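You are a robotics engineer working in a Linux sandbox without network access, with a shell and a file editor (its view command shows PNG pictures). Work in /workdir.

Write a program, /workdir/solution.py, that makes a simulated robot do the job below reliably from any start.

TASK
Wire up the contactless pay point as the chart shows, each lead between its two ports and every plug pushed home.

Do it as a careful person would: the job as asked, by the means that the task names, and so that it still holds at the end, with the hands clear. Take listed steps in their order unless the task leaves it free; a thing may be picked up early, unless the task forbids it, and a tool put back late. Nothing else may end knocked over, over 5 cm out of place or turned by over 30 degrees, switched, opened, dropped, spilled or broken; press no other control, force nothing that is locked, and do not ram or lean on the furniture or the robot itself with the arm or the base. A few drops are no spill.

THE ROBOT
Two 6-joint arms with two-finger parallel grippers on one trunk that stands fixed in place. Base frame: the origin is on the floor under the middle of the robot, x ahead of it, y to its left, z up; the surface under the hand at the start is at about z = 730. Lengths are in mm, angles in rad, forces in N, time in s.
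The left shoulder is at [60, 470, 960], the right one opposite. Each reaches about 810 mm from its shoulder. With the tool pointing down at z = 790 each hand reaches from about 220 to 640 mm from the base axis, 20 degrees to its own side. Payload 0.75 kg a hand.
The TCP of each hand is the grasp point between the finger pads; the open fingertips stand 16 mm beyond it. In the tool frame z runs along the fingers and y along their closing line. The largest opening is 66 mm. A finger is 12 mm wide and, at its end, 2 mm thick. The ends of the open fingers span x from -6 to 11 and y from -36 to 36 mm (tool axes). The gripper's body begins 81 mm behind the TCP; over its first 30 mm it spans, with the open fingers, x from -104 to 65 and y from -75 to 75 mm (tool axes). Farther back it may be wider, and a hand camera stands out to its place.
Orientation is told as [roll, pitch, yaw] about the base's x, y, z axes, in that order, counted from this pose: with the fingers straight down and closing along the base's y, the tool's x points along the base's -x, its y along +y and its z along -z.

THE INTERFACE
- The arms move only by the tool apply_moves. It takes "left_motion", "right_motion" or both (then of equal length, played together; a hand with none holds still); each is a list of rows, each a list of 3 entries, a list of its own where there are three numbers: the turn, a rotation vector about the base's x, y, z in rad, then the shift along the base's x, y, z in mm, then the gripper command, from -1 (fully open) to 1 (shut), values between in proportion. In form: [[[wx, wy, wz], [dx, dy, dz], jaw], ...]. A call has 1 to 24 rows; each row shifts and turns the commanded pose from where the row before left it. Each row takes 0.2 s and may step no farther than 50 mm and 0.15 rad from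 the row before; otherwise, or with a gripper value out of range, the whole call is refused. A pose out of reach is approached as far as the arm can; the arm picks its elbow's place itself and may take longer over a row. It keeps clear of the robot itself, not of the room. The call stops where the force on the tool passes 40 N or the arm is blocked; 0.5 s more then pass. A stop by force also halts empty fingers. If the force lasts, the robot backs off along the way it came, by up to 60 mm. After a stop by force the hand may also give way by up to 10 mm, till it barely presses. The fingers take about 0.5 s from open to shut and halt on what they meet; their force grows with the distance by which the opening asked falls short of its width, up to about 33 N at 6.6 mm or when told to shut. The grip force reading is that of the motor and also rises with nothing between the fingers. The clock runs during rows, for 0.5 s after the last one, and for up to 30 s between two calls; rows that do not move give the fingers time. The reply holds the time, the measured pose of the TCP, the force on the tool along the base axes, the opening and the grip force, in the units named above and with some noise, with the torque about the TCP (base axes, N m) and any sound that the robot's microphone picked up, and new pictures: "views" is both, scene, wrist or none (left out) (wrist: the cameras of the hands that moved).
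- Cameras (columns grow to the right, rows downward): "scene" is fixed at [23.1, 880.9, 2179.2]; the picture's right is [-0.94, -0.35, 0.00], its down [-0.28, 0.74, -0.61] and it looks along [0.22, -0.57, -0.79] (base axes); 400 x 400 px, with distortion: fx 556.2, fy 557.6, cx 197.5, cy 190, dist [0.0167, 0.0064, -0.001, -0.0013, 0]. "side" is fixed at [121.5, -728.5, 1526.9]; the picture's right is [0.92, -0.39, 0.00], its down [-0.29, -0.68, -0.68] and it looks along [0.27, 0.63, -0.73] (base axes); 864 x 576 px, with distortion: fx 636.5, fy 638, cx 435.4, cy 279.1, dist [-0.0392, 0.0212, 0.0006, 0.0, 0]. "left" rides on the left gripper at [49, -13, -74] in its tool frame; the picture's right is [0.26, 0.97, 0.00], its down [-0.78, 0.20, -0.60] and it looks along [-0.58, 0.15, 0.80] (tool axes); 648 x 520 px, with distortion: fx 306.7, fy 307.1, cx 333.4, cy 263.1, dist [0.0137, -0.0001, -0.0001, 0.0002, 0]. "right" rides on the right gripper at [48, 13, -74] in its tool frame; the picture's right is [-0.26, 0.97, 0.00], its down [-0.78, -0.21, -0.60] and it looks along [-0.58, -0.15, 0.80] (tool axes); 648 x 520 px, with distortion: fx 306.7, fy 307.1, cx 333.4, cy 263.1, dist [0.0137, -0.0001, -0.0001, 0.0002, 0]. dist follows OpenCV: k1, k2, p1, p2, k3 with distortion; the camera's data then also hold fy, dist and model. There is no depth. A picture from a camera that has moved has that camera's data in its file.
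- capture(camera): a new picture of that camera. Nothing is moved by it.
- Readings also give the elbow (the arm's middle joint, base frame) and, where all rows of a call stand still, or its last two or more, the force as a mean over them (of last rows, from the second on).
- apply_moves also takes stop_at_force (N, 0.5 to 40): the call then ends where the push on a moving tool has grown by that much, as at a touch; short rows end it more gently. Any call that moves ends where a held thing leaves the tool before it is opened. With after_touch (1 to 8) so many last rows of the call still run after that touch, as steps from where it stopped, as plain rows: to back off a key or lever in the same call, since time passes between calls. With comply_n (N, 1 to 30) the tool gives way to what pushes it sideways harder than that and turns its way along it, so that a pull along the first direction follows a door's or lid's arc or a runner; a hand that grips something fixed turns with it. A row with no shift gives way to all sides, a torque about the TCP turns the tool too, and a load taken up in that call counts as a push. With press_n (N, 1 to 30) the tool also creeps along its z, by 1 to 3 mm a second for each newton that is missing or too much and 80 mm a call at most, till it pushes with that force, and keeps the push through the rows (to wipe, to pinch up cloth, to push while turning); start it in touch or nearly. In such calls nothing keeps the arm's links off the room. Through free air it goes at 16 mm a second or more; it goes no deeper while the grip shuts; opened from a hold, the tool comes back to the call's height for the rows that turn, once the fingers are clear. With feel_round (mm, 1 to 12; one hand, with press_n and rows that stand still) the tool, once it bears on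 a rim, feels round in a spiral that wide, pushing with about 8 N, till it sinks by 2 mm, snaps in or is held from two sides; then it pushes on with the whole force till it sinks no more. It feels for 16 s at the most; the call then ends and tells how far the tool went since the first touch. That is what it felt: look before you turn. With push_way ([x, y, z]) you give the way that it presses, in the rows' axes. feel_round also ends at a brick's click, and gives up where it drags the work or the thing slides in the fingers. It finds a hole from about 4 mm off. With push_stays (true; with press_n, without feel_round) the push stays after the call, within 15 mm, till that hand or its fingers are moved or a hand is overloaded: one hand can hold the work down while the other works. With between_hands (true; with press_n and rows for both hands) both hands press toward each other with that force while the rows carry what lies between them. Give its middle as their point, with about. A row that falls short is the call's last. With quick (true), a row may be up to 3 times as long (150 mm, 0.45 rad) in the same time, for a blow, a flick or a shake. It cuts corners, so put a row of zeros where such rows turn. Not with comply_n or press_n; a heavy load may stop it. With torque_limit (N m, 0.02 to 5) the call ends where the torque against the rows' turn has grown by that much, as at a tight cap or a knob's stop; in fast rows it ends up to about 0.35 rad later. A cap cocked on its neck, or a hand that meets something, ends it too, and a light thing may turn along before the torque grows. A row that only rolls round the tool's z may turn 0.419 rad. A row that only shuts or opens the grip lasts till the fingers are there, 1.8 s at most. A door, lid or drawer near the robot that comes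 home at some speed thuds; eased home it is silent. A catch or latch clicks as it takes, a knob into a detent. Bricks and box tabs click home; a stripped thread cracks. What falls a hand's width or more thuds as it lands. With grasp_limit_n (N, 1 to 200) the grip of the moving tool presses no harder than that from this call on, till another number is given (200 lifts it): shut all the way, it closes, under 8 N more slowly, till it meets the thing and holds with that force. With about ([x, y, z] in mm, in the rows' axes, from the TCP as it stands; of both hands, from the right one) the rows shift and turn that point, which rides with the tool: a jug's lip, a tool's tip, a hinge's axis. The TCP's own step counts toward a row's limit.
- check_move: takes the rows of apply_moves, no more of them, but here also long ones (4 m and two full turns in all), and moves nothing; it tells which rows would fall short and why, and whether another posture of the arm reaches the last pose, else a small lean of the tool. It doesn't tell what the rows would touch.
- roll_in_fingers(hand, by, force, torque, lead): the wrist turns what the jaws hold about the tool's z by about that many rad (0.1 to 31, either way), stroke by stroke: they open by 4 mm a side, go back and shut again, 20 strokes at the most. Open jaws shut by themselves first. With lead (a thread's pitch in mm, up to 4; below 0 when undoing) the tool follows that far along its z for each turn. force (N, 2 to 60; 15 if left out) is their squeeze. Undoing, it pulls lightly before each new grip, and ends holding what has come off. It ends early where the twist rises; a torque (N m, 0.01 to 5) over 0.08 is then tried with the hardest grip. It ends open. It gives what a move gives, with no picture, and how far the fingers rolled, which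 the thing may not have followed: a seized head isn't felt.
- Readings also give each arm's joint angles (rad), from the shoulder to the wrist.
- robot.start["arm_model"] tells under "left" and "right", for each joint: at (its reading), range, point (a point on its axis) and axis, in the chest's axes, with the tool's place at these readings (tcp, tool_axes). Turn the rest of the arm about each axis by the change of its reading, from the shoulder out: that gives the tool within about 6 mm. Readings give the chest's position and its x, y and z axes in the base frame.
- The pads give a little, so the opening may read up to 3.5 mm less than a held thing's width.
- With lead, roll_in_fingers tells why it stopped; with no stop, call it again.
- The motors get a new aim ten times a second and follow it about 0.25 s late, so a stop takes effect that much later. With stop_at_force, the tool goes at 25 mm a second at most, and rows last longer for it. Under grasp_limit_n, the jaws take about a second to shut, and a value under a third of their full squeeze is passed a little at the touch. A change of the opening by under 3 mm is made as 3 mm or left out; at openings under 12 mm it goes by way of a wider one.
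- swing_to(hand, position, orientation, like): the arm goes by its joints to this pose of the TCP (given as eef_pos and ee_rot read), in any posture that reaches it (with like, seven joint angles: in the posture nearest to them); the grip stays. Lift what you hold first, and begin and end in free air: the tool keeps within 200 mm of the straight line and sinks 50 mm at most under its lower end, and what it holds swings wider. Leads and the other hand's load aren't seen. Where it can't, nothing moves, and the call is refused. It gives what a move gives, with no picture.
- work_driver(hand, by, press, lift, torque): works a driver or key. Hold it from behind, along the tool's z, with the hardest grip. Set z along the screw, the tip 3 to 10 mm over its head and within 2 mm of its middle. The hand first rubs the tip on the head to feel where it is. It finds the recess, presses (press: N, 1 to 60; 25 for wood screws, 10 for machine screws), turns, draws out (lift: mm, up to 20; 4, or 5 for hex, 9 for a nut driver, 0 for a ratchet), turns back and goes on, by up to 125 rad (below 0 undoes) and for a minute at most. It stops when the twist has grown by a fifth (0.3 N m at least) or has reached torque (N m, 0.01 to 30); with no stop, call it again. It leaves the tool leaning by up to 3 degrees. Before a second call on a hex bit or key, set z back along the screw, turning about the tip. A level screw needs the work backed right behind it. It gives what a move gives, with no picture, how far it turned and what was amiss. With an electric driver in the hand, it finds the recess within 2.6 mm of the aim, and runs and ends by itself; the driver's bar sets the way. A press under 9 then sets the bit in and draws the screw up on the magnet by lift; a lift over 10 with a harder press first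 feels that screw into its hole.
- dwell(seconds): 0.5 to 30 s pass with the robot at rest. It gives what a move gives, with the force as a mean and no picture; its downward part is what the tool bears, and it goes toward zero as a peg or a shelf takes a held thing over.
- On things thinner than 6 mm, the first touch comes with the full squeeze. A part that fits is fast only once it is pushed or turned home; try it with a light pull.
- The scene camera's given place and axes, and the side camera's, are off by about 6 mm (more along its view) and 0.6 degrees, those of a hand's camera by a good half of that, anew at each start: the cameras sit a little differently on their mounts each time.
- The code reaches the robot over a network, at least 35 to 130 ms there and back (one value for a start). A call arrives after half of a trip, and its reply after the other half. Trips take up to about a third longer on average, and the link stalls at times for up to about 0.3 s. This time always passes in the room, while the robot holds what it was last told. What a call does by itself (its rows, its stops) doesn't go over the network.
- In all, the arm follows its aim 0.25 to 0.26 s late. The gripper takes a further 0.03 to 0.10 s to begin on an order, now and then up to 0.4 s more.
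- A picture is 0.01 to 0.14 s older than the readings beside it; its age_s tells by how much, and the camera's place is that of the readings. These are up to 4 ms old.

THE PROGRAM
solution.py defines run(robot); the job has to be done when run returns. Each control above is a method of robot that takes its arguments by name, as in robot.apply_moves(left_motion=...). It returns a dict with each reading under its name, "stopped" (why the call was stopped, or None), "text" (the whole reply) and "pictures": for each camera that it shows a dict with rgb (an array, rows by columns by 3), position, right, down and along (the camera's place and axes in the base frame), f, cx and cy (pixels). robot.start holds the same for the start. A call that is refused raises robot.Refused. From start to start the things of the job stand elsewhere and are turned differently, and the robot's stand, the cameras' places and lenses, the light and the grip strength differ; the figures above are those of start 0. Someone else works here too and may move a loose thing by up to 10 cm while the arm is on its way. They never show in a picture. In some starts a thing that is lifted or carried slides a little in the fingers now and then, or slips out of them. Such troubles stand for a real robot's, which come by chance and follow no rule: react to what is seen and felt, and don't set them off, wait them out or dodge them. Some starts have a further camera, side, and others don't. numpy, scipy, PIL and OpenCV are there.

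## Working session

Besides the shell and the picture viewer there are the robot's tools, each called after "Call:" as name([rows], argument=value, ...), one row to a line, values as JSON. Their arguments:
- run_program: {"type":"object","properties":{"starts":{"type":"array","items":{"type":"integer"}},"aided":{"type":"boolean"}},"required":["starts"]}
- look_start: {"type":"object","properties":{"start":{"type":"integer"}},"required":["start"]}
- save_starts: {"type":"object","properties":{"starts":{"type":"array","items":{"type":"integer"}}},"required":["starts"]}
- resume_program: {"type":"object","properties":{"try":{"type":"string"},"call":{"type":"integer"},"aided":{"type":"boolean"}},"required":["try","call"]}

Start 0 reads:
clock: 0.0
left_eef_pos: [281.7, 60.3, 1045.1]
left_ee_rot: [0.014, 0.009, -0.003]
left_ft_force: [0.0, 0.7, -0.7]
left_ft_torque: [0.0, -0.01, 0.01]
left_opening: 66.0
left_grasp_force: 0.0
left_joint angles: [1.075, 0.398, 0.0, 1.068, 0.0, 1.693, 1.07]
left_elbow: [141.1, 320.2, 1213.0]
right_eef_pos: [345.0, -235.3, 1070.7]
right_ee_rot: [-0.01, 0.01, 0.003]
right_ft_force: [0.0, 1.0, -0.5]
right_ft_torque: [-0.02, 0.06, 0.01]
right_opening: 66.0
right_grasp_force: 0.1
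right_joint angles: [0.689, 0.042, 0.0, 1.485, 0.0, 1.63, 0.684]
right_elbow: [116.1, -424.0, 1257.0]
chest position: [0.1, -0.1, 959.9]
chest axes: [[1.0, 0.0004, 0.0], [-0.0004, 1.0, 0.0], [0.0, 0.0, 1.0]]
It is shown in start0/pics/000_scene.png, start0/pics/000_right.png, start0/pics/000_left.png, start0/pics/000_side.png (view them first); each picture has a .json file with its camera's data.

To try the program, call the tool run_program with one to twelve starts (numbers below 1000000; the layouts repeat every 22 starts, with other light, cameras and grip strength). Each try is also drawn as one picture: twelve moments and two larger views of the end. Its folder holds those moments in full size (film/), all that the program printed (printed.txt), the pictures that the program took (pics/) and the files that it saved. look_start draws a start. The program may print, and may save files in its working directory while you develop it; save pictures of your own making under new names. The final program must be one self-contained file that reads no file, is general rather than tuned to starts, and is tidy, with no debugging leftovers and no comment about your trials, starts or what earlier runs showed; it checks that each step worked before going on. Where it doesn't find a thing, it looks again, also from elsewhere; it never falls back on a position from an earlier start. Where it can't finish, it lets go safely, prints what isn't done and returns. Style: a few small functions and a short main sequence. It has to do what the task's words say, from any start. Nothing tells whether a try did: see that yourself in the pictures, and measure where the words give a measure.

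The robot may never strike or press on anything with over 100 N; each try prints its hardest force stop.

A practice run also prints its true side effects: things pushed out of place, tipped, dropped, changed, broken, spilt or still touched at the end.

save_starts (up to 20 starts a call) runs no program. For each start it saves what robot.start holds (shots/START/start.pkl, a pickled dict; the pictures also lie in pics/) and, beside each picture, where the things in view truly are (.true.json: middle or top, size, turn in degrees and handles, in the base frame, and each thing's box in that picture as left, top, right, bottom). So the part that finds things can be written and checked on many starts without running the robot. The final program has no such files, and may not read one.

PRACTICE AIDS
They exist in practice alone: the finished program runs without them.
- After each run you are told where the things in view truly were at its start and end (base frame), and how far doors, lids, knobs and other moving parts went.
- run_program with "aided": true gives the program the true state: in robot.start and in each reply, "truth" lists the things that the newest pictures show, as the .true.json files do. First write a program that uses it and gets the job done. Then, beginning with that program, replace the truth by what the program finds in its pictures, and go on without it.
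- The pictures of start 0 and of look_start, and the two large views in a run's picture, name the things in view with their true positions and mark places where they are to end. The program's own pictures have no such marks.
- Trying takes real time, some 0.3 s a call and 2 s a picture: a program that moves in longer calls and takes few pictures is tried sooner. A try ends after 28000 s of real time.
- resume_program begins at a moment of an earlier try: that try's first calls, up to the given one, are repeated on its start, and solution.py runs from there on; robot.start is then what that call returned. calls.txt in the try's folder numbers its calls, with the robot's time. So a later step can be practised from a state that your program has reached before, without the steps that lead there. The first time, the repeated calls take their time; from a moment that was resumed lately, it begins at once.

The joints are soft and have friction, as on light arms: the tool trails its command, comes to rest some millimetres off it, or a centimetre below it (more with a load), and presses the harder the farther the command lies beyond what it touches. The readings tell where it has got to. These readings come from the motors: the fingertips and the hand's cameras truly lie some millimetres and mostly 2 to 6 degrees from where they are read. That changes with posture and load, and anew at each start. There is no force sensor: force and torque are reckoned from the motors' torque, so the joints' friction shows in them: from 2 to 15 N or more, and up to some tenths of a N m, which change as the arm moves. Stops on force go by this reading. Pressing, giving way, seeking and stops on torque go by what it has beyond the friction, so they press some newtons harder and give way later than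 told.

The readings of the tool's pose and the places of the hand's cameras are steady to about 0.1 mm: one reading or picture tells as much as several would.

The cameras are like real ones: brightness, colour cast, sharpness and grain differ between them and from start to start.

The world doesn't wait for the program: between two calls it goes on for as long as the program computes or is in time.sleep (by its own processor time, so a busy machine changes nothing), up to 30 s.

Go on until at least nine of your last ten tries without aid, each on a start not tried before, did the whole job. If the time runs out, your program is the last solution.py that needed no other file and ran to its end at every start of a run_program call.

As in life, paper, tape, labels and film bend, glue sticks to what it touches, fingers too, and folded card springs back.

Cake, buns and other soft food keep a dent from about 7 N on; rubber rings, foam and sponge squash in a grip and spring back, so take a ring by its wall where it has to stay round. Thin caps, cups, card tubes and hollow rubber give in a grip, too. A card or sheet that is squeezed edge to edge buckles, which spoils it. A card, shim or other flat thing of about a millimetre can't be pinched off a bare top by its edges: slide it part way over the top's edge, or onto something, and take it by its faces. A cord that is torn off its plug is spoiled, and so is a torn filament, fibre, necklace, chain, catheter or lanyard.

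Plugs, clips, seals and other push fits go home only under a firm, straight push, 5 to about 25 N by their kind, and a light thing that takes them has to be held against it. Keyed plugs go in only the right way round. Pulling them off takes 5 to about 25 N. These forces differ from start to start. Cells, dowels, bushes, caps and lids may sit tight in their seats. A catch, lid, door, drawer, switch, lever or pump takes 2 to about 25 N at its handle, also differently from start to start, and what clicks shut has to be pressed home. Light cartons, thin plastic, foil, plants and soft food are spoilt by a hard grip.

```bash
cd /workdir; ls -laR . | head -60; cat start0/pics/*.json; nproc; python3 -V; pip list 2>/dev/null
```

```text
.:
total 16
drwxr-xr-x  4 agent agent 4096 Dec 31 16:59 .
drwxr-xr-x 22 root  root  4096 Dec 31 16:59 ..
drwxr-xr-x  2 agent agent 4096 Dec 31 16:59 pics
drwxr-xr-x  3 agent agent 4096 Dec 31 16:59 start0

./pics:
total 8
drwxr-xr-x 2 agent agent 4096 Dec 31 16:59 .
drwxr-xr-x 4 agent agent 4096 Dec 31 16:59 ..

./start0:
total 12
drwxr-xr-x 3 agent agent 4096 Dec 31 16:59 .
drwxr-xr-x 4 agent agent 4096 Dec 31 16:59 ..
drwxr-xr-x 2 agent agent 4096 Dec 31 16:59 pics

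./start0/pics:
total 1864
drwxr-xr-x 2 agent agent   4096 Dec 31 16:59 .
drwxr-xr-x 3 agent agent   4096 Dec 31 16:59 ..
-rw-r--r-- 1 agent agent    271 Jan  1  1970 000_left.json
-rw-r--r-- 1 agent agent 425974 Jan  1  1970 000_left.png
-rw-r--r-- 1 agent agent    277 Jan  1  1970 000_right.json
-rw-r--r-- 1 agent agent 487097 Jan  1  1970 000_right.png
-rw-r--r-- 1 agent agent    271 Jan  1  1970 000_scene.json
-rw-r--r-- 1 agent agent 279166 Jan  1  1970 000_scene.png
-rw-r--r-- 1 agent agent    271 Jan  1  1970 000_side.json
-rw-r--r-- 1 agent agent 684585 Jan  1  1970 000_side.png
{"position": [233.1, 46.3, 1119.7], "right": [-0.2531, 0.9673, 0.0156], "down": [0.7816, 0.195, 0.5924], "along": [0.57, 0.1621, -0.8055], "f": 306.7, "cx": 333.4, "cy": 263.1, "fy": 307.1, "dist": [0.0137, -0.0001, -0.0001, 0.0002, 0], "model": "radial", "age_s": 0.013}{"position": [297.2, -222.2, 1145.2], "right": [0.2517, 0.9677, -0.0136], "down": [0.7838, -0.1956, 0.5894], "along": [0.5677, -0.159, -0.8078], "f": 306.7, "cx": 333.4, "cy": 263.1, "fy": 307.1, "dist": [0.0137, -0.0001, -0.0001, 0.0002, 0], "model": "radial", "age_s": 0.045}{"position": [23.1, 880.9, 2179.2], "right": [-0.9354, -0.3536, 0.0], "down": [-0.28, 0.7407, -0.6108], "along": [0.216, -0.5713, -0.7918], "f": 556.2, "cx": 197.5, "cy": 190.0, "fy": 557.6, "dist": [0.0167, 0.0064, -0.001, -0.0013, 0], "model": "radial", "age_s": 0.016}{"position": [121.5, -728.5, 1526.9], "right": [0.9204, -0.3911, 0.0], "down": [-0.2868, -0.675, -0.6798], "along": [0.2659, 0.6257, -0.7334], "f": 636.5, "cx": 435.4, "cy": 279.1, "fy": 638.0, "dist": [-0.0392, 0.0212, 0.0006, 0.0, 0], "model": "radial", "age_s": 0.024}2
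Python 3.13.15
```

View /workdir/start0/pics/000_scene.png

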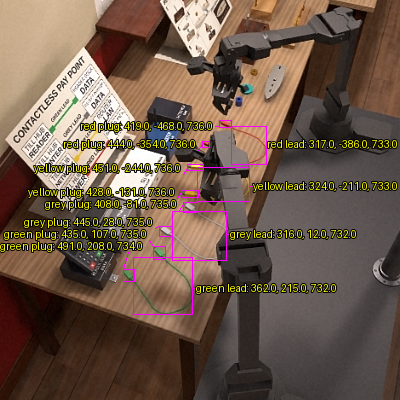

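View /workdir/start0/pics/000_right.png

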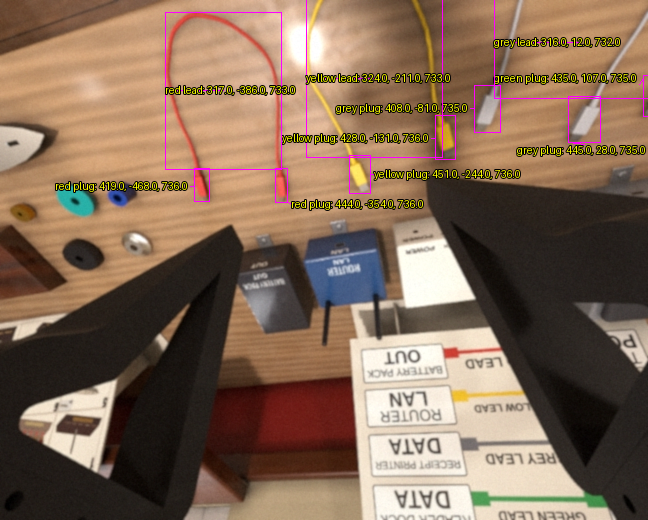

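View /workdir/start0/pics/000_left.png

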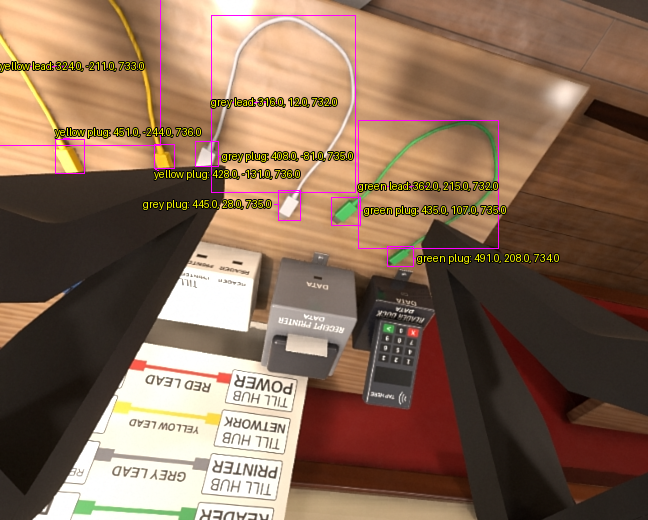

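View /workdir/start0/pics/000_side.png

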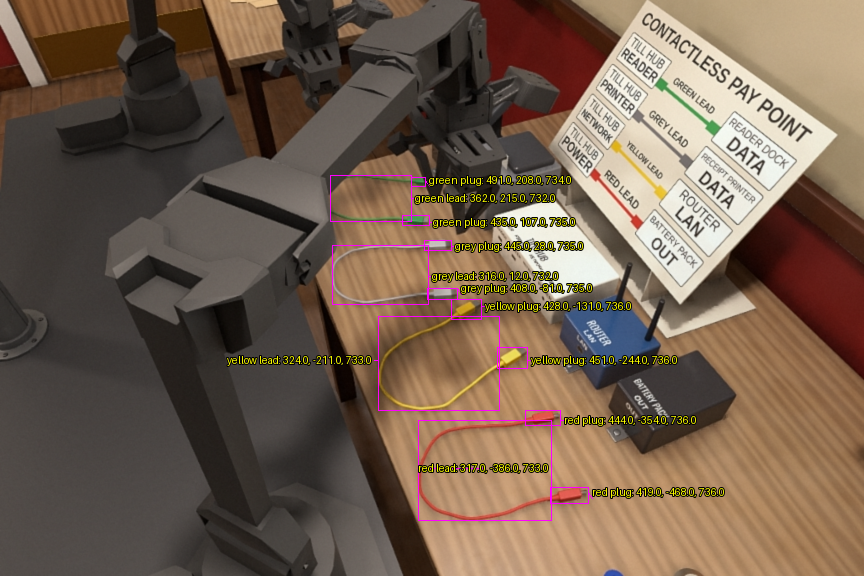

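Call:
save_starts(starts=[0,1,2,3,4,5,6,7,8,9,10,11,12,13,14,15,16,17,18,19])

```text
shots/0: start.pkl, pics/000_scene.true.json, pics/000_right.true.json, pics/000_left.true.json, pics/000_side.true.json
shots/1: start.pkl, pics/000_scene.true.json, pics/000_right.true.json, pics/000_left.true.json, pics/000_side.true.json
shots/2: start.pkl, pics/000_scene.true.json, pics/000_right.true.json, pics/000_left.true.json, pics/000_side.true.json
shots/3: start.pkl, pics/000_scene.true.json, pics/000_right.true.json, pics/000_left.true.json, pics/000_side.true.json
shots/4: start.pkl, pics/000_scene.true.json, pics/000_right.true.json, pics/000_left.true.json, pics/000_side.true.json
shots/5: start.pkl, pics/000_scene.true.json, pics/000_right.true.json, pics/000_left.true.json, pics/000_side.true.json
shots/6: start.pkl, pics/000_scene.true.json, pics/000_right.true.json, pics/000_left.true.json, pics/000_side.true.json
shots/7: start.pkl, pics/000_scene.true.json, pics/000_right.true.json, pics/000_left.true.json, pics/000_side.true.json
shots/8: start.pkl, pics/000_scene.true.json, pics/000_right.true.json, pics/000_left.true.json, pics/000_side.true.json
shots/9: start.pkl, pics/000_scene.true.json, pics/000_right.true.json, pics/000_left.true.json, pics/000_side.true.json
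shots/10: start.pkl, pics/000_scene.true.json, pics/000_right.true.json, pics/000_left.true.json, pics/000_side.true.json
shots/11: start.pkl, pics/000_scene.true.json, pics/000_right.true.json, pics/000_left.true.json, pics/000_side.true.json
shots/12: start.pkl, pics/000_scene.true.json, pics/000_right.true.json, pics/000_left.true.json, pics/000_side.true.json
shots/13: start.pkl, pics/000_scene.true.json, pics/000_right.true.json, pics/000_left.true.json, pics/000_side.true.json
shots/14: start.pkl, pics/000_scene.true.json, pics/000_right.true.json, pics/000_left.true.json, pics/000_side.true.json
shots/15: start.pkl, pics/000_scene.true.json, pics/000_right.true.json, pics/000_left.true.json, pics/000_side.true.json
shots/16: start.pkl, pics/000_scene.true.json, pics/000_right.true.json, pics/000_left.true.json, pics/000_side.true.json
shots/17: start.pkl, pics/000_scene.true.json, pics/000_right.true.json, pics/000_left.true.json, pics/000_side.true.json
shots/18: start.pkl, pics/000_scene.true.json, pics/000_right.true.json, pics/000_left.true.json, pics/000_side.true.json
shots/19: start.pkl, pics/000_scene.true.json, pics/000_right.true.json, pics/000_left.true.json, pics/000_side.true.json
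```

```bash
cd /workdir; ls -R shots | head -40; python3 -c "import cv2,scipy,numpy,PIL;print(cv2.__version__,scipy.__version__,numpy.__version__,PIL.__version__)"; free -g; python3 -c "import matplotlib; print(matplotlib.__version__)"; python3 -c "import torch"; python3 -c "import sklearn"; which gcc g++ cc; fc-list | head -30
```

```text
shots:
0
1
10
11
12
13
14
15
16
17
18
19
2
3
4
5
6
7
8
9

shots/0:
pics
start.pkl

shots/0/pics:
000_left.json
000_left.png
000_left.true.json
000_right.json
000_right.png
000_right.true.json
000_scene.json
000_scene.png
000_scene.true.json
000_side.json
000_side.png
000_side.true.json

4.12.0 1.16.1 2.3.5 12.3.0
               total        used        free      shared  buff/cache   available
Mem:               3           0           3           0           0           3
Swap:              0           0           0Traceback (most recent call last):
  File "<string>", line 1, in <module>
    import matplotlib; print(matplotlib.__version__)
    ^^^^^^^^^^^^^^^^^
ModuleNotFoundError: No module named 'matplotlib'
Traceback (most recent call last):
  File "<string>", line 1, in <module>
    import torch
ModuleNotFoundError: No module named 'torch'
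Traceback (most recent call last):
  File "<string>", line 1, in <module>
    import sklearn
ModuleNotFoundError: No module named 'sklearn'
which: no gcc in (/usr/local/sbin:/usr/local/bin:/usr/sbin:/usr/bin:/sbin:/bin)
which: no g++ in (/usr/local/sbin:/usr/local/bin:/usr/sbin:/usr/bin:/sbin:/bin)
which: no cc in (/usr/local/sbin:/usr/local/bin:/usr/sbin:/usr/bin:/sbin:/bin)
bash: fc-list: command not found
```

Call:
save_starts(starts=[20,21,22,23,24,25,26,27,28,29,30,31,32,33,34,35,36,37,38,39])

```text
shots/20: start.pkl, pics/000_scene.true.json, pics/000_right.true.json, pics/000_left.true.json, pics/000_side.true.json
shots/21: start.pkl, pics/000_scene.true.json, pics/000_right.true.json, pics/000_left.true.json, pics/000_side.true.json
shots/22: start.pkl, pics/000_scene.true.json, pics/000_right.true.json, pics/000_left.true.json, pics/000_side.true.json
shots/23: start.pkl, pics/000_scene.true.json, pics/000_right.true.json, pics/000_left.true.json, pics/000_side.true.json
shots/24: start.pkl, pics/000_scene.true.json, pics/000_right.true.json, pics/000_left.true.json, pics/000_side.true.json
shots/25: start.pkl, pics/000_scene.true.json, pics/000_right.true.json, pics/000_left.true.json, pics/000_side.true.json
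shots/26: start.pkl, pics/000_scene.true.json, pics/000_right.true.json, pics/000_left.true.json, pics/000_side.true.json
shots/27: start.pkl, pics/000_scene.true.json, pics/000_right.true.json, pics/000_left.true.json, pics/000_side.true.json
shots/28: start.pkl, pics/000_scene.true.json, pics/000_right.true.json, pics/000_left.true.json, pics/000_side.true.json
shots/29: start.pkl, pics/000_scene.true.json, pics/000_right.true.json, pics/000_left.true.json, pics/000_side.true.json
shots/30: start.pkl, pics/000_scene.true.json, pics/000_right.true.json, pics/000_left.true.json, pics/000_side.true.json
shots/31: start.pkl, pics/000_scene.true.json, pics/000_right.true.json, pics/000_left.true.json, pics/000_side.true.json
shots/32: start.pkl, pics/000_scene.true.json, pics/000_right.true.json, pics/000_left.true.json, pics/000_side.true.json
shots/33: start.pkl, pics/000_scene.true.json, pics/000_right.true.json, pics/000_left.true.json, pics/000_side.true.json
shots/34: start.pkl, pics/000_scene.true.json, pics/000_right.true.json, pics/000_left.true.json, pics/000_side.true.json
shots/35: start.pkl, pics/000_scene.true.json, pics/000_right.true.json, pics/000_left.true.json, pics/000_side.true.json
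shots/36: start.pkl, pics/000_scene.true.json, pics/000_right.true.json, pics/000_left.true.json, pics/000_side.true.json
shots/37: start.pkl, pics/000_scene.true.json, pics/000_right.true.json, pics/000_left.true.json, pics/000_side.true.json
shots/38: start.pkl, pics/000_scene.true.json, pics/000_right.true.json, pics/000_left.true.json, pics/000_side.true.json
shots/39: start.pkl, pics/000_scene.true.json, pics/000_right.true.json, pics/000_left.true.json, pics/000_side.true.json
```

```bash
cd /workdir; cat shots/0/pics/000_side.true.json; echo; python3 -c "
import pickle
d=pickle.load(open('shots/0/start.pkl','rb'))
for k,v in d.items():
    if k=='pictures':
        for c,p in v.items(): print(c,{a:(b if a!='rgb' else b.shape) for a,b in p.items()})
    else: print(k,':',v)
"
```

```text
{"time_s": 0.0, "things": [{"name": "green lead", "centre": [362.0, 215.0, 732.0], "corners": [[292.0, 208.0, 732.0], [415.0, 118.0, 735.0], [473.0, 219.0, 734.0], [347.0, 283.0, 732.0]], "top_z": 735.0, "box": [330, 175, 411, 221]}, {"name": "green plug", "centre": [491.0, 208.0, 734.0], "size": [14.0, 9.0, 46.0], "yaw": -120.0, "tilt": 90, "foot_top_z": [730.0, 739.0], "box": [411, 177, 425, 186]}, {"name": "green plug", "centre": [435.0, 107.0, 735.0], "size": [17.0, 10.0, 49.0], "yaw": -120.0, "tilt": 90, "foot_top_z": [730.0, 740.0], "box": [402, 215, 429, 225]}, {"name": "grey lead", "centre": [316.0, 12.0, 732.0], "corners": [[253.0, -17.0, 732.0], [386.0, -74.0, 735.0], [424.0, 36.0, 735.0], [276.0, 69.0, 732.0]], "top_z": 735.0, "box": [332, 245, 428, 304]}, {"name": "grey plug", "centre": [445.0, 28.0, 735.0], "size": [17.0, 10.0, 49.0], "yaw": -109.0, "tilt": 90, "foot_top_z": [730.0, 740.0], "box": [424, 240, 451, 250]}, {"name": "grey plug", "centre": [408.0, -81.0,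 735.0], "size": [17.0, 10.0, 49.0], "yaw": -109.0, "tilt": 90, "foot_top_z": [730.0, 740.0], "box": [427, 288, 457, 299]}, {"name": "yellow lead", "centre": [324.0, -211.0, 733.0], "corners": [[264.0, -180.0, 732.0], [285.0, -266.0, 732.0], [427.0, -249.0, 736.0], [404.0, -136.0, 736.0]], "top_z": 736.0, "box": [378, 316, 499, 410]}, {"name": "yellow plug", "centre": [428.0, -131.0, 736.0], "size": [15.0, 13.0, 53.0], "yaw": -79.0, "tilt": 90, "foot_top_z": [730.0, 743.0], "box": [451, 299, 481, 319]}, {"name": "yellow plug", "centre": [451.0, -244.0, 736.0], "size": [15.0, 13.0, 53.0], "yaw": -79.0, "tilt": 90, "foot_top_z": [730.0, 743.0], "box": [497, 347, 527, 368]}, {"name": "red lead", "centre": [317.0, -386.0, 733.0], "corners": [[252.0, -413.0, 732.0], [397.0, -463.0, 736.0], [422.0, -349.0, 736.0], [288.0, -325.0, 732.0]], "top_z": 736.0, "box": [418, 420, 551, 520]}, {"name": "red plug", "centre": [444.0, -354.0, 736.0], "size": [12.0, 12.0, 50.0], "yaw": -102.0, "tilt": 90, "foot_top_z": [730.0, 742.0], "box": [525, 410, 560, 425]}, {"name": "red plug", "centre": [419.0, -468.0, 736.0], "size": [12.0, 12.0, 50.0], "yaw": -102.0, "tilt": 90, "foot_top_z": [730.0, 742.0], "box": [550, 487, 588, 503]}]}
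stopped : None
text : clock: 0.0
left_eef_pos: [281.7, 60.3, 1045.1]
left_ee_rot: [0.014, 0.009, -0.003]
left_ft_force: [0.0, 0.7, -0.7]
left_ft_torque: [0.0, -0.01, 0.01]
left_opening: 66.0
left_grasp_force: 0.0
left_joint angles: [1.075, 0.398, 0.0, 1.068, 0.0, 1.693, 1.07]
left_elbow: [141.1, 320.2, 1213.0]
right_eef_pos: [345.0, -235.3, 1070.7]
right_ee_rot: [-0.01, 0.01, 0.003]
right_ft_force: [0.0, 1.0, -0.5]
right_ft_torque: [-0.02, 0.06, 0.01]
right_opening: 66.0
right_grasp_force: 0.1
right_joint angles: [0.689, 0.042, 0.0, 1.485, 0.0, 1.63, 0.684]
right_elbow: [116.1, -424.0, 1257.0]
chest position: [0.1, -0.1, 959.9]
chest axes: [[1.0, 0.0004, 0.0], [-0.0004, 1.0, 0.0], [0.0, 0.0, 1.0]]
clock : 0.0
left_eef_pos : [281.7, 60.3, 1045.1]
left_ee_rot : [0.014, 0.009, -0.003]
left_ft_force : [0.0, 0.7, -0.7]
left_ft_torque : [0.0, -0.01, 0.01]
left_opening : 66.0
left_grasp_force : 0.0
left_joint angles : [1.075, 0.398, 0.0, 1.068, 0.0, 1.693, 1.07]
left_elbow : [141.1, 320.2, 1213.0]
right_eef_pos : [345.0, -235.3, 1070.7]
right_ee_rot : [-0.01, 0.01, 0.003]
right_ft_force : [0.0, 1.0, -0.5]
right_ft_torque : [-0.02, 0.06, 0.01]
right_opening : 66.0
right_grasp_force : 0.1
right_joint angles : [0.689, 0.042, 0.0, 1.485, 0.0, 1.63, 0.684]
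right_elbow : [116.1, -424.0, 1257.0]
chest position : [0.1, -0.1, 959.9]
chest axes : [[1.0, 0.0004, 0.0], [-0.0004, 1.0, 0.0], [0.0, 0.0, 1.0]]
scene {'position': array([  23.1,  880.9, 2179.2]), 'right': array([-0.9354, -0.3536,  0.    ]), 'down': array([-0.28  ,  0.7407, -0.6108]), 'along': array([ 0.216 , -0.5713, -0.7918]), 'f': 556.2, 'cx': 197.5, 'cy': 190.0, 'fy': 557.6, 'dist': array([ 0.0167,  0.0064, -0.001 , -0.0013,  0.    ]), 'model': 'radial', 'age_s': 0.016, 'rgb': (400, 400, 3)}
right {'position': array([ 297.2, -222.2, 1145.2]), 'right': array([ 0.2517,  0.9677, -0.0136]), 'down': array([ 0.7838, -0.1956,  0.5894]), 'along': array([ 0.5677, -0.159 , -0.8078]), 'f': 306.7, 'cx': 333.4, 'cy': 263.1, 'fy': 307.1, 'dist': array([ 0.0137, -0.0001, -0.0001,  0.0002,  0.    ]), 'model': 'radial', 'age_s': 0.045, 'rgb': (520, 648, 3)}
left {'position': array([ 233.1,   46.3, 1119.7]), 'right': array([-0.2531,  0.9673,  0.0156]), 'down': array([0.7816, 0.195 , 0.5924]), 'along': array([ 0.57  ,  0.1621, -0.8055]), 'f': 306.7, 'cx': 333.4, 'cy': 263.1, 'fy': 307.1, 'dist': array([ 0.0137, -0.0001, -0.0001,  0.0002,  0.    ]), 'model': 'radial', 'age_s': 0.013, 'rgb': (520, 648, 3)}
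side {'position': array([ 121.5, -728.5, 1526.9]), 'right': array([ 0.9204, -0.3911,  0.    ]), 'down': array([-0.2868, -0.675 , -0.6798]), 'along': array([ 0.2659,  0.6257, -0.7334]), 'f': 636.5, 'cx': 435.4, 'cy': 279.1, 'fy': 638.0, 'dist': array([-0.0392,  0.0212,  0.0006,  0.    ,  0.    ]), 'model': 'radial', 'age_s': 0.024, 'rgb': (576, 864, 3)}
arm_model : {'left': {'at': [1.07442, 0.39811, 0.00017, 1.06797, 0.0007, 1.69297, 1.06954], 'range': [[-3.05433, 3.05433], [-1.81514, 1.22173], [0.0, 0.0], [0.03491, 3.10669], [-3.05433, 3.05433], [-1.8326, 2.19911], [-3.05433, 3.05433]], 'point': [[60.0, 470.0, -48.1], [60.0, 470.0, 0.0], [60.0, 470.0, 0.0], [141.5, 319.5, 253.5], [236.2, 144.6, 274.4], [283.6, 57.1, 284.9], [282.7, 58.7, 180.1]], 'axis': [[0.0, 0.0, -1.0], [0.8793, 0.4762, 0.0], [0.0, 0.0, 0.0], [0.8793, 0.4762, 0.0], [-0.4736, 0.8745, -0.1047], [0.8794, 0.4762, -0.0008], [0.0089, -0.0148, 0.9999]], 'slides': [False, False, False, False, False, False, False], 'tcp': [281.9, 60.1, 85.1], 'tool_axes': [[-1.0, 0.0041, 0.0082], [0.0042, 0.9999, 0.0148], [-0.0081, 0.0148, -0.9999]]}, 'right': {'at': [0.68871, 0.04241, 0.0, 1.48493, 0.0, 1.62979, 0.68487], 'range': [[-3.05433, 3.05433], [-1.81514, 1.22173], [0.0, 0.0], [0.03491, 3.10669], [-3.05433, 3.05433], [-1.8326, 2.19911], [-3.05433, 3.05433]], 'point': [[60.0, -470.0, -48.0], [60.0, -470.0, 0.0], [60.0, -470.0, 0.0], [115.8, -424.1, 297.2], [270.0, -297.1, 305.9], [347.2, -233.6, 310.2], [345.9, -234.6, 205.5]], 'axis': [[0.0, 0.0, 1.0], [-0.6356, 0.772, 0.0], [0.0, 0.0, 0.0], [-0.6356, 0.772, 0.0], [0.7713, 0.635, 0.0434], [-0.6356, 0.772, 0.0001], [-0.012, -0.0098, -0.9999]], 'slides': [False, False, False, False, False, False, False], 'tcp': [344.8, -235.5, 110.5], 'tool_axes': [[-0.9999, -0.003, 0.0112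], [-0.0031, 0.9999, -0.0097], [-0.0112, -0.0098, -0.9999]]}}
```

```bash
cd /workdir; mkdir -p tmp; cat > mont.py <<'E'
import pickle,sys,numpy as np,cv2
def load(s): return pickle.load(open(f'shots/{s}/start.pkl','rb'))
if __name__=='__main__':
    cam=sys.argv[1]; ids=[int(a) for a in sys.argv[4:]]; cols=int(sys.argv[2]); sc=float(sys.argv[3])
    ims=[]
    for s in ids:
        d=load(s); im=d['pictures'][cam]['rgb'][:,:,::-1].copy()
        if cam in('left','right'): im=im[::-1,::-1].copy()
        im=cv2.resize(im,None,fx=sc,fy=sc,interpolation=cv2.INTER_AREA if sc<1 else cv2.INTER_CUBIC)
        cv2.putText(im,str(s),(5,25),0,0.8,(0,255,255),2); ims.append(im)
    while len(ims)%cols: ims.append(ims[0]*0)
    cv2.imwrite('tmp/m.png',np.vstack([np.hstack(ims[i:i+cols]) for i in range(0,len(ims),cols)]))
E
python3 -c "
from mont import *
for s in range(40):
    d=load(s); print(s,d['left_eef_pos'],d['right_eef_pos'],{c:(p['rgb'].shape[:2],p['f']) for c,p in d['pictures'].items()}, d['chest position'], d['pictures']['side']['position'])
"; python3 mont.py side 2 1 1 2 3 4; cp tmp/m.png tmp/m1.png
```

```text
0 [281.7, 60.3, 1045.1] [345.0, -235.3, 1070.7] {'scene': ((400, 400), 556.2), 'right': ((520, 648), 306.7), 'left': ((520, 648), 306.7), 'side': ((576, 864), 636.5)} [0.1, -0.1, 959.9] [ 121.5 -728.5 1526.9]
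1 [328.1, 130.1, 1035.1] [309.9, -169.2, 1061.0] {'scene': ((400, 400), 356.3), 'right': ((520, 648), 306.7), 'left': ((520, 648), 306.7), 'side': ((576, 864), 732.0)} [-0.1, -0.1, 959.9] [ 223.8  754.  1231.4]
2 [353.3, 222.3, 1030.6] [334.9, -108.8, 993.2] {'scene': ((400, 400), 356.5), 'right': ((520, 648), 306.7), 'left': ((520, 648), 306.7), 'side': ((576, 864), 757.2)} [0.1, 0.1, 959.9] [ 177.4  286.4 2121.2]
3 [349.3, 47.2, 1025.5] [397.3, -306.9, 990.2] {'scene': ((400, 400), 391.0), 'right': ((520, 648), 306.7), 'left': ((520, 648), 306.7), 'side': ((576, 864), 757.2)} [-0.2, -0.0, 959.9] [ 514.7 -835.7 1883. ]
4 [285.7, 38.0, 1057.3] [420.0, -290.1, 1048.4] {'scene': ((400, 400), 548.6), 'right': ((520, 648), 306.7), 'left': ((520, 648), 306.7), 'side': ((576, 864), 458.9)} [0.0, 0.0, 960.0] [ 292.5 -198.2 1783.4]
5 [359.6, 211.6, 1059.1] [324.7, -138.3, 1028.2] {'scene': ((400, 400), 556.2), 'right': ((520, 648), 306.7), 'left': ((520, 648), 306.7), 'side': ((576, 864), 500.0)} [0.1, -0.1, 960.0] [  14.2  114.3 1745.3]
6 [354.2, 222.2, 1072.5] [344.3, -69.7, 966.3] {'scene': ((400, 400), 556.2), 'right': ((520, 648), 306.7), 'left': ((520, 648), 306.7), 'side': ((576, 864), 555.2)} [-0.0, -0.0, 960.0] [ 282.3 -145.5 1781.6]
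7 [296.5, 194.0, 1089.6] [348.4, -50.1, 1004.0] {'scene': ((400, 400), 372.3), 'right': ((520, 648), 306.7), 'left': ((520, 648), 306.7), 'side': ((576, 864), 736.8)} [-0.0, -0.0, 960.1] [ 574.3  473.7 2059.2]
8 [325.2, 137.8, 989.7] [372.3, -186.6, 994.3] {'scene': ((400, 400), 356.4), 'right': ((520, 648), 306.7), 'left': ((520, 648), 306.7), 'side': ((576, 864), 757.2)} [-0.2, -0.1, 960.2] [  64.3  780.2 1252. ]
9 [275.2, 88.8, 1087.2] [301.6, -182.9, 1076.9] {'scene': ((400, 400), 468.2), 'right': ((520, 648), 306.7), 'left': ((520, 648), 306.7), 'side': ((576, 864), 622.2)} [0.0, -0.1, 959.9] [ 309.   225.1 1747.3]
10 [343.5, 78.9, 1036.0] [404.7, -249.4, 1003.5] {'scene': ((400, 400), 512.4), 'right': ((520, 648), 306.7), 'left': ((520, 648), 306.7), 'side': ((576, 864), 701.0)} [-0.0, 0.1, 959.9] [ 298.7  798.1 1141.3]
11 [341.6, 84.9, 965.7] [305.6, -178.0, 1085.4] {'scene': ((400, 400), 548.0), 'right': ((520, 648), 306.7), 'left': ((520, 648), 306.7), 'side': ((576, 864), 695.1)} [-0.1, 0.1, 959.9] [ 254.7  799.1 1075.1]
12 [348.9, 46.6, 965.2] [374.5, -274.9, 1064.1] {'scene': ((400, 400), 556.2), 'right': ((520, 648), 306.7), 'left': ((520, 648), 306.7), 'side': ((576, 864), 682.2)} [0.1, -0.1, 959.9] [ 294.5  768.  1052.3]
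13 [348.1, 230.6, 1054.7] [331.8, -117.0, 992.8] {'scene': ((400, 400), 546.7), 'right': ((520, 648), 306.7), 'left': ((520, 648), 306.7), 'side': ((576, 864), 714.5)} [-0.0, 0.1, 959.9] [ 215.9  931.  1048.7]
14 [286.4, 34.0, 1039.6] [348.4, -230.7, 1061.2] {'scene': ((400, 400), 389.8), 'right': ((520, 648), 306.7), 'left': ((520, 648), 306.7), 'side': ((576, 864), 595.2)} [0.1, -0.0, 960.0] [ 577.9 -253.9 1779. ]
15 [366.2, 200.2, 1013.7] [345.9, -63.0, 966.1] {'scene': ((400, 400), 374.2), 'right': ((520, 648), 306.7), 'left': ((520, 648), 306.7), 'side': ((576, 864), 544.3)} [-0.1, -0.0, 960.2] [ 297.   217.4 1782.6]
16 [339.3, 244.4, 1086.3] [347.2, -57.8, 965.2] {'scene': ((400, 400), 513.0), 'right': ((520, 648), 306.7), 'left': ((520, 648), 306.7), 'side': ((576, 864), 623.1)} [-0.1, -0.0, 960.0] [ 275.2 -462.6 1599.1]
17 [361.3, 209.5, 1047.0] [317.0, -156.1, 1055.0] {'scene': ((400, 400), 361.6), 'right': ((520, 648), 306.7), 'left': ((520, 648), 306.7), 'side': ((576, 864), 595.4)} [0.1, 0.0, 960.0] [  42.3   26.5 1765.4]
18 [320.4, 148.8, 1035.9] [336.1, -107.2, 1027.4] {'scene': ((400, 400), 407.6), 'right': ((520, 648), 306.7), 'left': ((520, 648), 306.7), 'side': ((576, 864), 689.9)} [-0.0, -0.1, 960.0] [  79.9  -49.1 2127.7]
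19 [368.8, 194.4, 995.4] [343.1, -80.6, 1023.7] {'scene': ((400, 400), 556.2), 'right': ((520, 648), 306.7), 'left': ((520, 648), 306.7), 'side': ((576, 864), 551.0)} [-0.0, 0.1, 959.9] [ 256.1  -93.1 1786.6]
20 [348.8, 44.2, 965.2] [450.6, -343.3, 1001.1] {'scene': ((400, 400), 540.3), 'right': ((520, 648), 306.7), 'left': ((520, 648), 306.7), 'side': ((576, 864), 496.6)} [-0.0, -0.2, 960.1] [ 265.8  109.3 1771.3]
21 [277.9, 78.5, 1078.3] [384.7, -257.8, 1041.6] {'scene': ((400, 400), 443.7), 'right': ((520, 648), 306.7), 'left': ((520, 648), 306.7), 'side': ((576, 864), 685.7)} [0.1, 0.3, 959.9] [ 236.9  808.1 1072.8]
22 [287.2, 23.2, 1056.9] [455.3, -361.7, 997.9] {'scene': ((400, 400), 450.1), 'right': ((520, 648), 306.7), 'left': ((520, 648), 306.7), 'side': ((576, 864), 757.2)} [0.1, 0.2, 959.9] [-105.6  -80.2 2066.3]
23 [329.2, 127.3, 1031.0] [360.3, -210.4, 1018.2] {'scene': ((400, 400), 525.9), 'right': ((520, 648), 306.7), 'left': ((520, 648), 306.7), 'side': ((576, 864), 564.2)} [-0.1, -0.2, 959.9] [ 273.1 -254.3 1778.3]
24 [312.2, 165.6, 1084.3] [276.8, -80.4, 1082.5] {'scene': ((400, 400), 358.6), 'right': ((520, 648), 306.7), 'left': ((520, 648), 306.7), 'side': ((576, 864), 430.5)} [-0.2, 0.1, 960.0] [ 284.8  171.3 1798.3]
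25 [284.5, 46.4, 1060.8] [304.2, -179.3, 1095.7] {'scene': ((400, 400), 518.5), 'right': ((520, 648), 306.7), 'left': ((520, 648), 306.7), 'side': ((576, 864), 428.1)} [0.1, 0.1, 960.0] [ 301.4  -96.4 1791.9]
26 [346.0, 65.7, 1005.8] [400.0, -314.6, 998.9] {'scene': ((400, 400), 525.4), 'right': ((520, 648), 306.7), 'left': ((520, 648), 306.7), 'side': ((576, 864), 533.7)} [-0.0, -0.1, 959.9] [ 314.3 -211.2 1784.3]
27 [305.9, 176.4, 1076.4] [378.8, -174.4, 993.2] {'scene': ((400, 400), 346.8), 'right': ((520, 648), 306.7), 'left': ((520, 648), 306.7), 'side': ((576, 864), 750.9)} [-0.0, 0.0, 960.2] [  61.1 -822.1 1110.2]
28 [425.1, 302.3, 1001.8] [275.8, -83.9, 1084.2] {'scene': ((400, 400), 404.2), 'right': ((520, 648), 306.7), 'left': ((520, 648), 306.7), 'side': ((576, 864), 757.2)} [-0.0, -0.0, 960.0] [ 134.2  871.8 1092.6]
29 [442.8, 311.6, 1008.1] [283.7, -50.1, 1041.7] {'scene': ((400, 400), 433.1), 'right': ((520, 648), 306.7), 'left': ((520, 648), 306.7), 'side': ((576, 864), 757.2)} [-0.1, -0.1, 960.0] [ 230.2  790.9 1392.8]
30 [327.6, 132.1, 1004.2] [329.9, -124.3, 1052.8] {'scene': ((400, 400), 556.2), 'right': ((520, 648), 306.7), 'left': ((520, 648), 306.7), 'side': ((576, 864), 690.4)} [0.0, -0.1, 959.9] [  30.4  109.8 2113.3]
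31 [335.3, 109.6, 1016.3] [376.2, -178.4, 1000.2] {'scene': ((400, 400), 536.3), 'right': ((520, 648), 306.7), 'left': ((520, 648), 306.7), 'side': ((576, 864), 444.7)} [0.1, 0.0, 959.9] [ 301.9  -53.2 1787.6]
32 [396.2, 127.6, 966.1] [261.4, -121.5, 1093.1] {'scene': ((400, 400), 379.4), 'right': ((520, 648), 306.7), 'left': ((520, 648), 306.7), 'side': ((576, 864), 746.4)} [0.0, -0.0, 959.9] [  93.   721.9 1214.2]
33 [328.1, 129.9, 1011.9] [317.1, -155.9, 1039.0] {'scene': ((400, 400), 353.2), 'right': ((520, 648), 306.7), 'left': ((520, 648), 306.7), 'side': ((576, 864), 697.3)} [-0.1, 0.1, 960.2] [ 206.6  790.4 1068.8]
34 [346.8, 62.6, 1019.6] [317.9, -270.8, 1080.2] {'scene': ((400, 400), 429.4), 'right': ((520, 648), 306.7), 'left': ((520, 648), 306.7), 'side': ((576, 864), 713.4)} [-0.1, -0.2, 960.1] [ 248.2  696.9 1278.5]
35 [371.4, 251.1, 1004.2] [346.1, -62.0, 965.5] {'scene': ((400, 400), 353.1), 'right': ((520, 648), 306.7), 'left': ((520, 648), 306.7), 'side': ((576, 864), 499.9)} [0.0, 0.0, 959.9] [ 241.  -134.3 1763.1]
36 [401.5, 110.5, 965.6] [355.7, -219.3, 1051.3] {'scene': ((400, 400), 482.2), 'right': ((520, 648), 306.7), 'left': ((520, 648), 306.7), 'side': ((576, 864), 693.8)} [-0.0, -0.1, 959.9] [ 290.8  761.7 1109.8]
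37 [419.6, 296.6, 1024.9] [332.8, -115.4, 1052.7] {'scene': ((400, 400), 556.2), 'right': ((520, 648), 306.7), 'left': ((520, 648), 306.7), 'side': ((576, 864), 481.0)} [0.3, -0.1, 959.8] [  79.5  183.9 1732.4]
38 [352.5, 223.8, 1078.1] [345.0, -68.5, 965.7] {'scene': ((400, 400), 363.3), 'right': ((520, 648), 306.7), 'left': ((520, 648), 306.7), 'side': ((576, 864), 676.0)} [-0.1, -0.1, 960.0] [ 147.6  299.  2098.2]
39 [305.2, 178.9, 1075.1] [277.2, -78.3, 1077.7] {'scene': ((400, 400), 525.4), 'right': ((520, 648), 306.7), 'left': ((520, 648), 306.7), 'side': ((576, 864), 745.0)} [0.1, -0.2, 960.0] [  99.3  277.6 2111.4]
```

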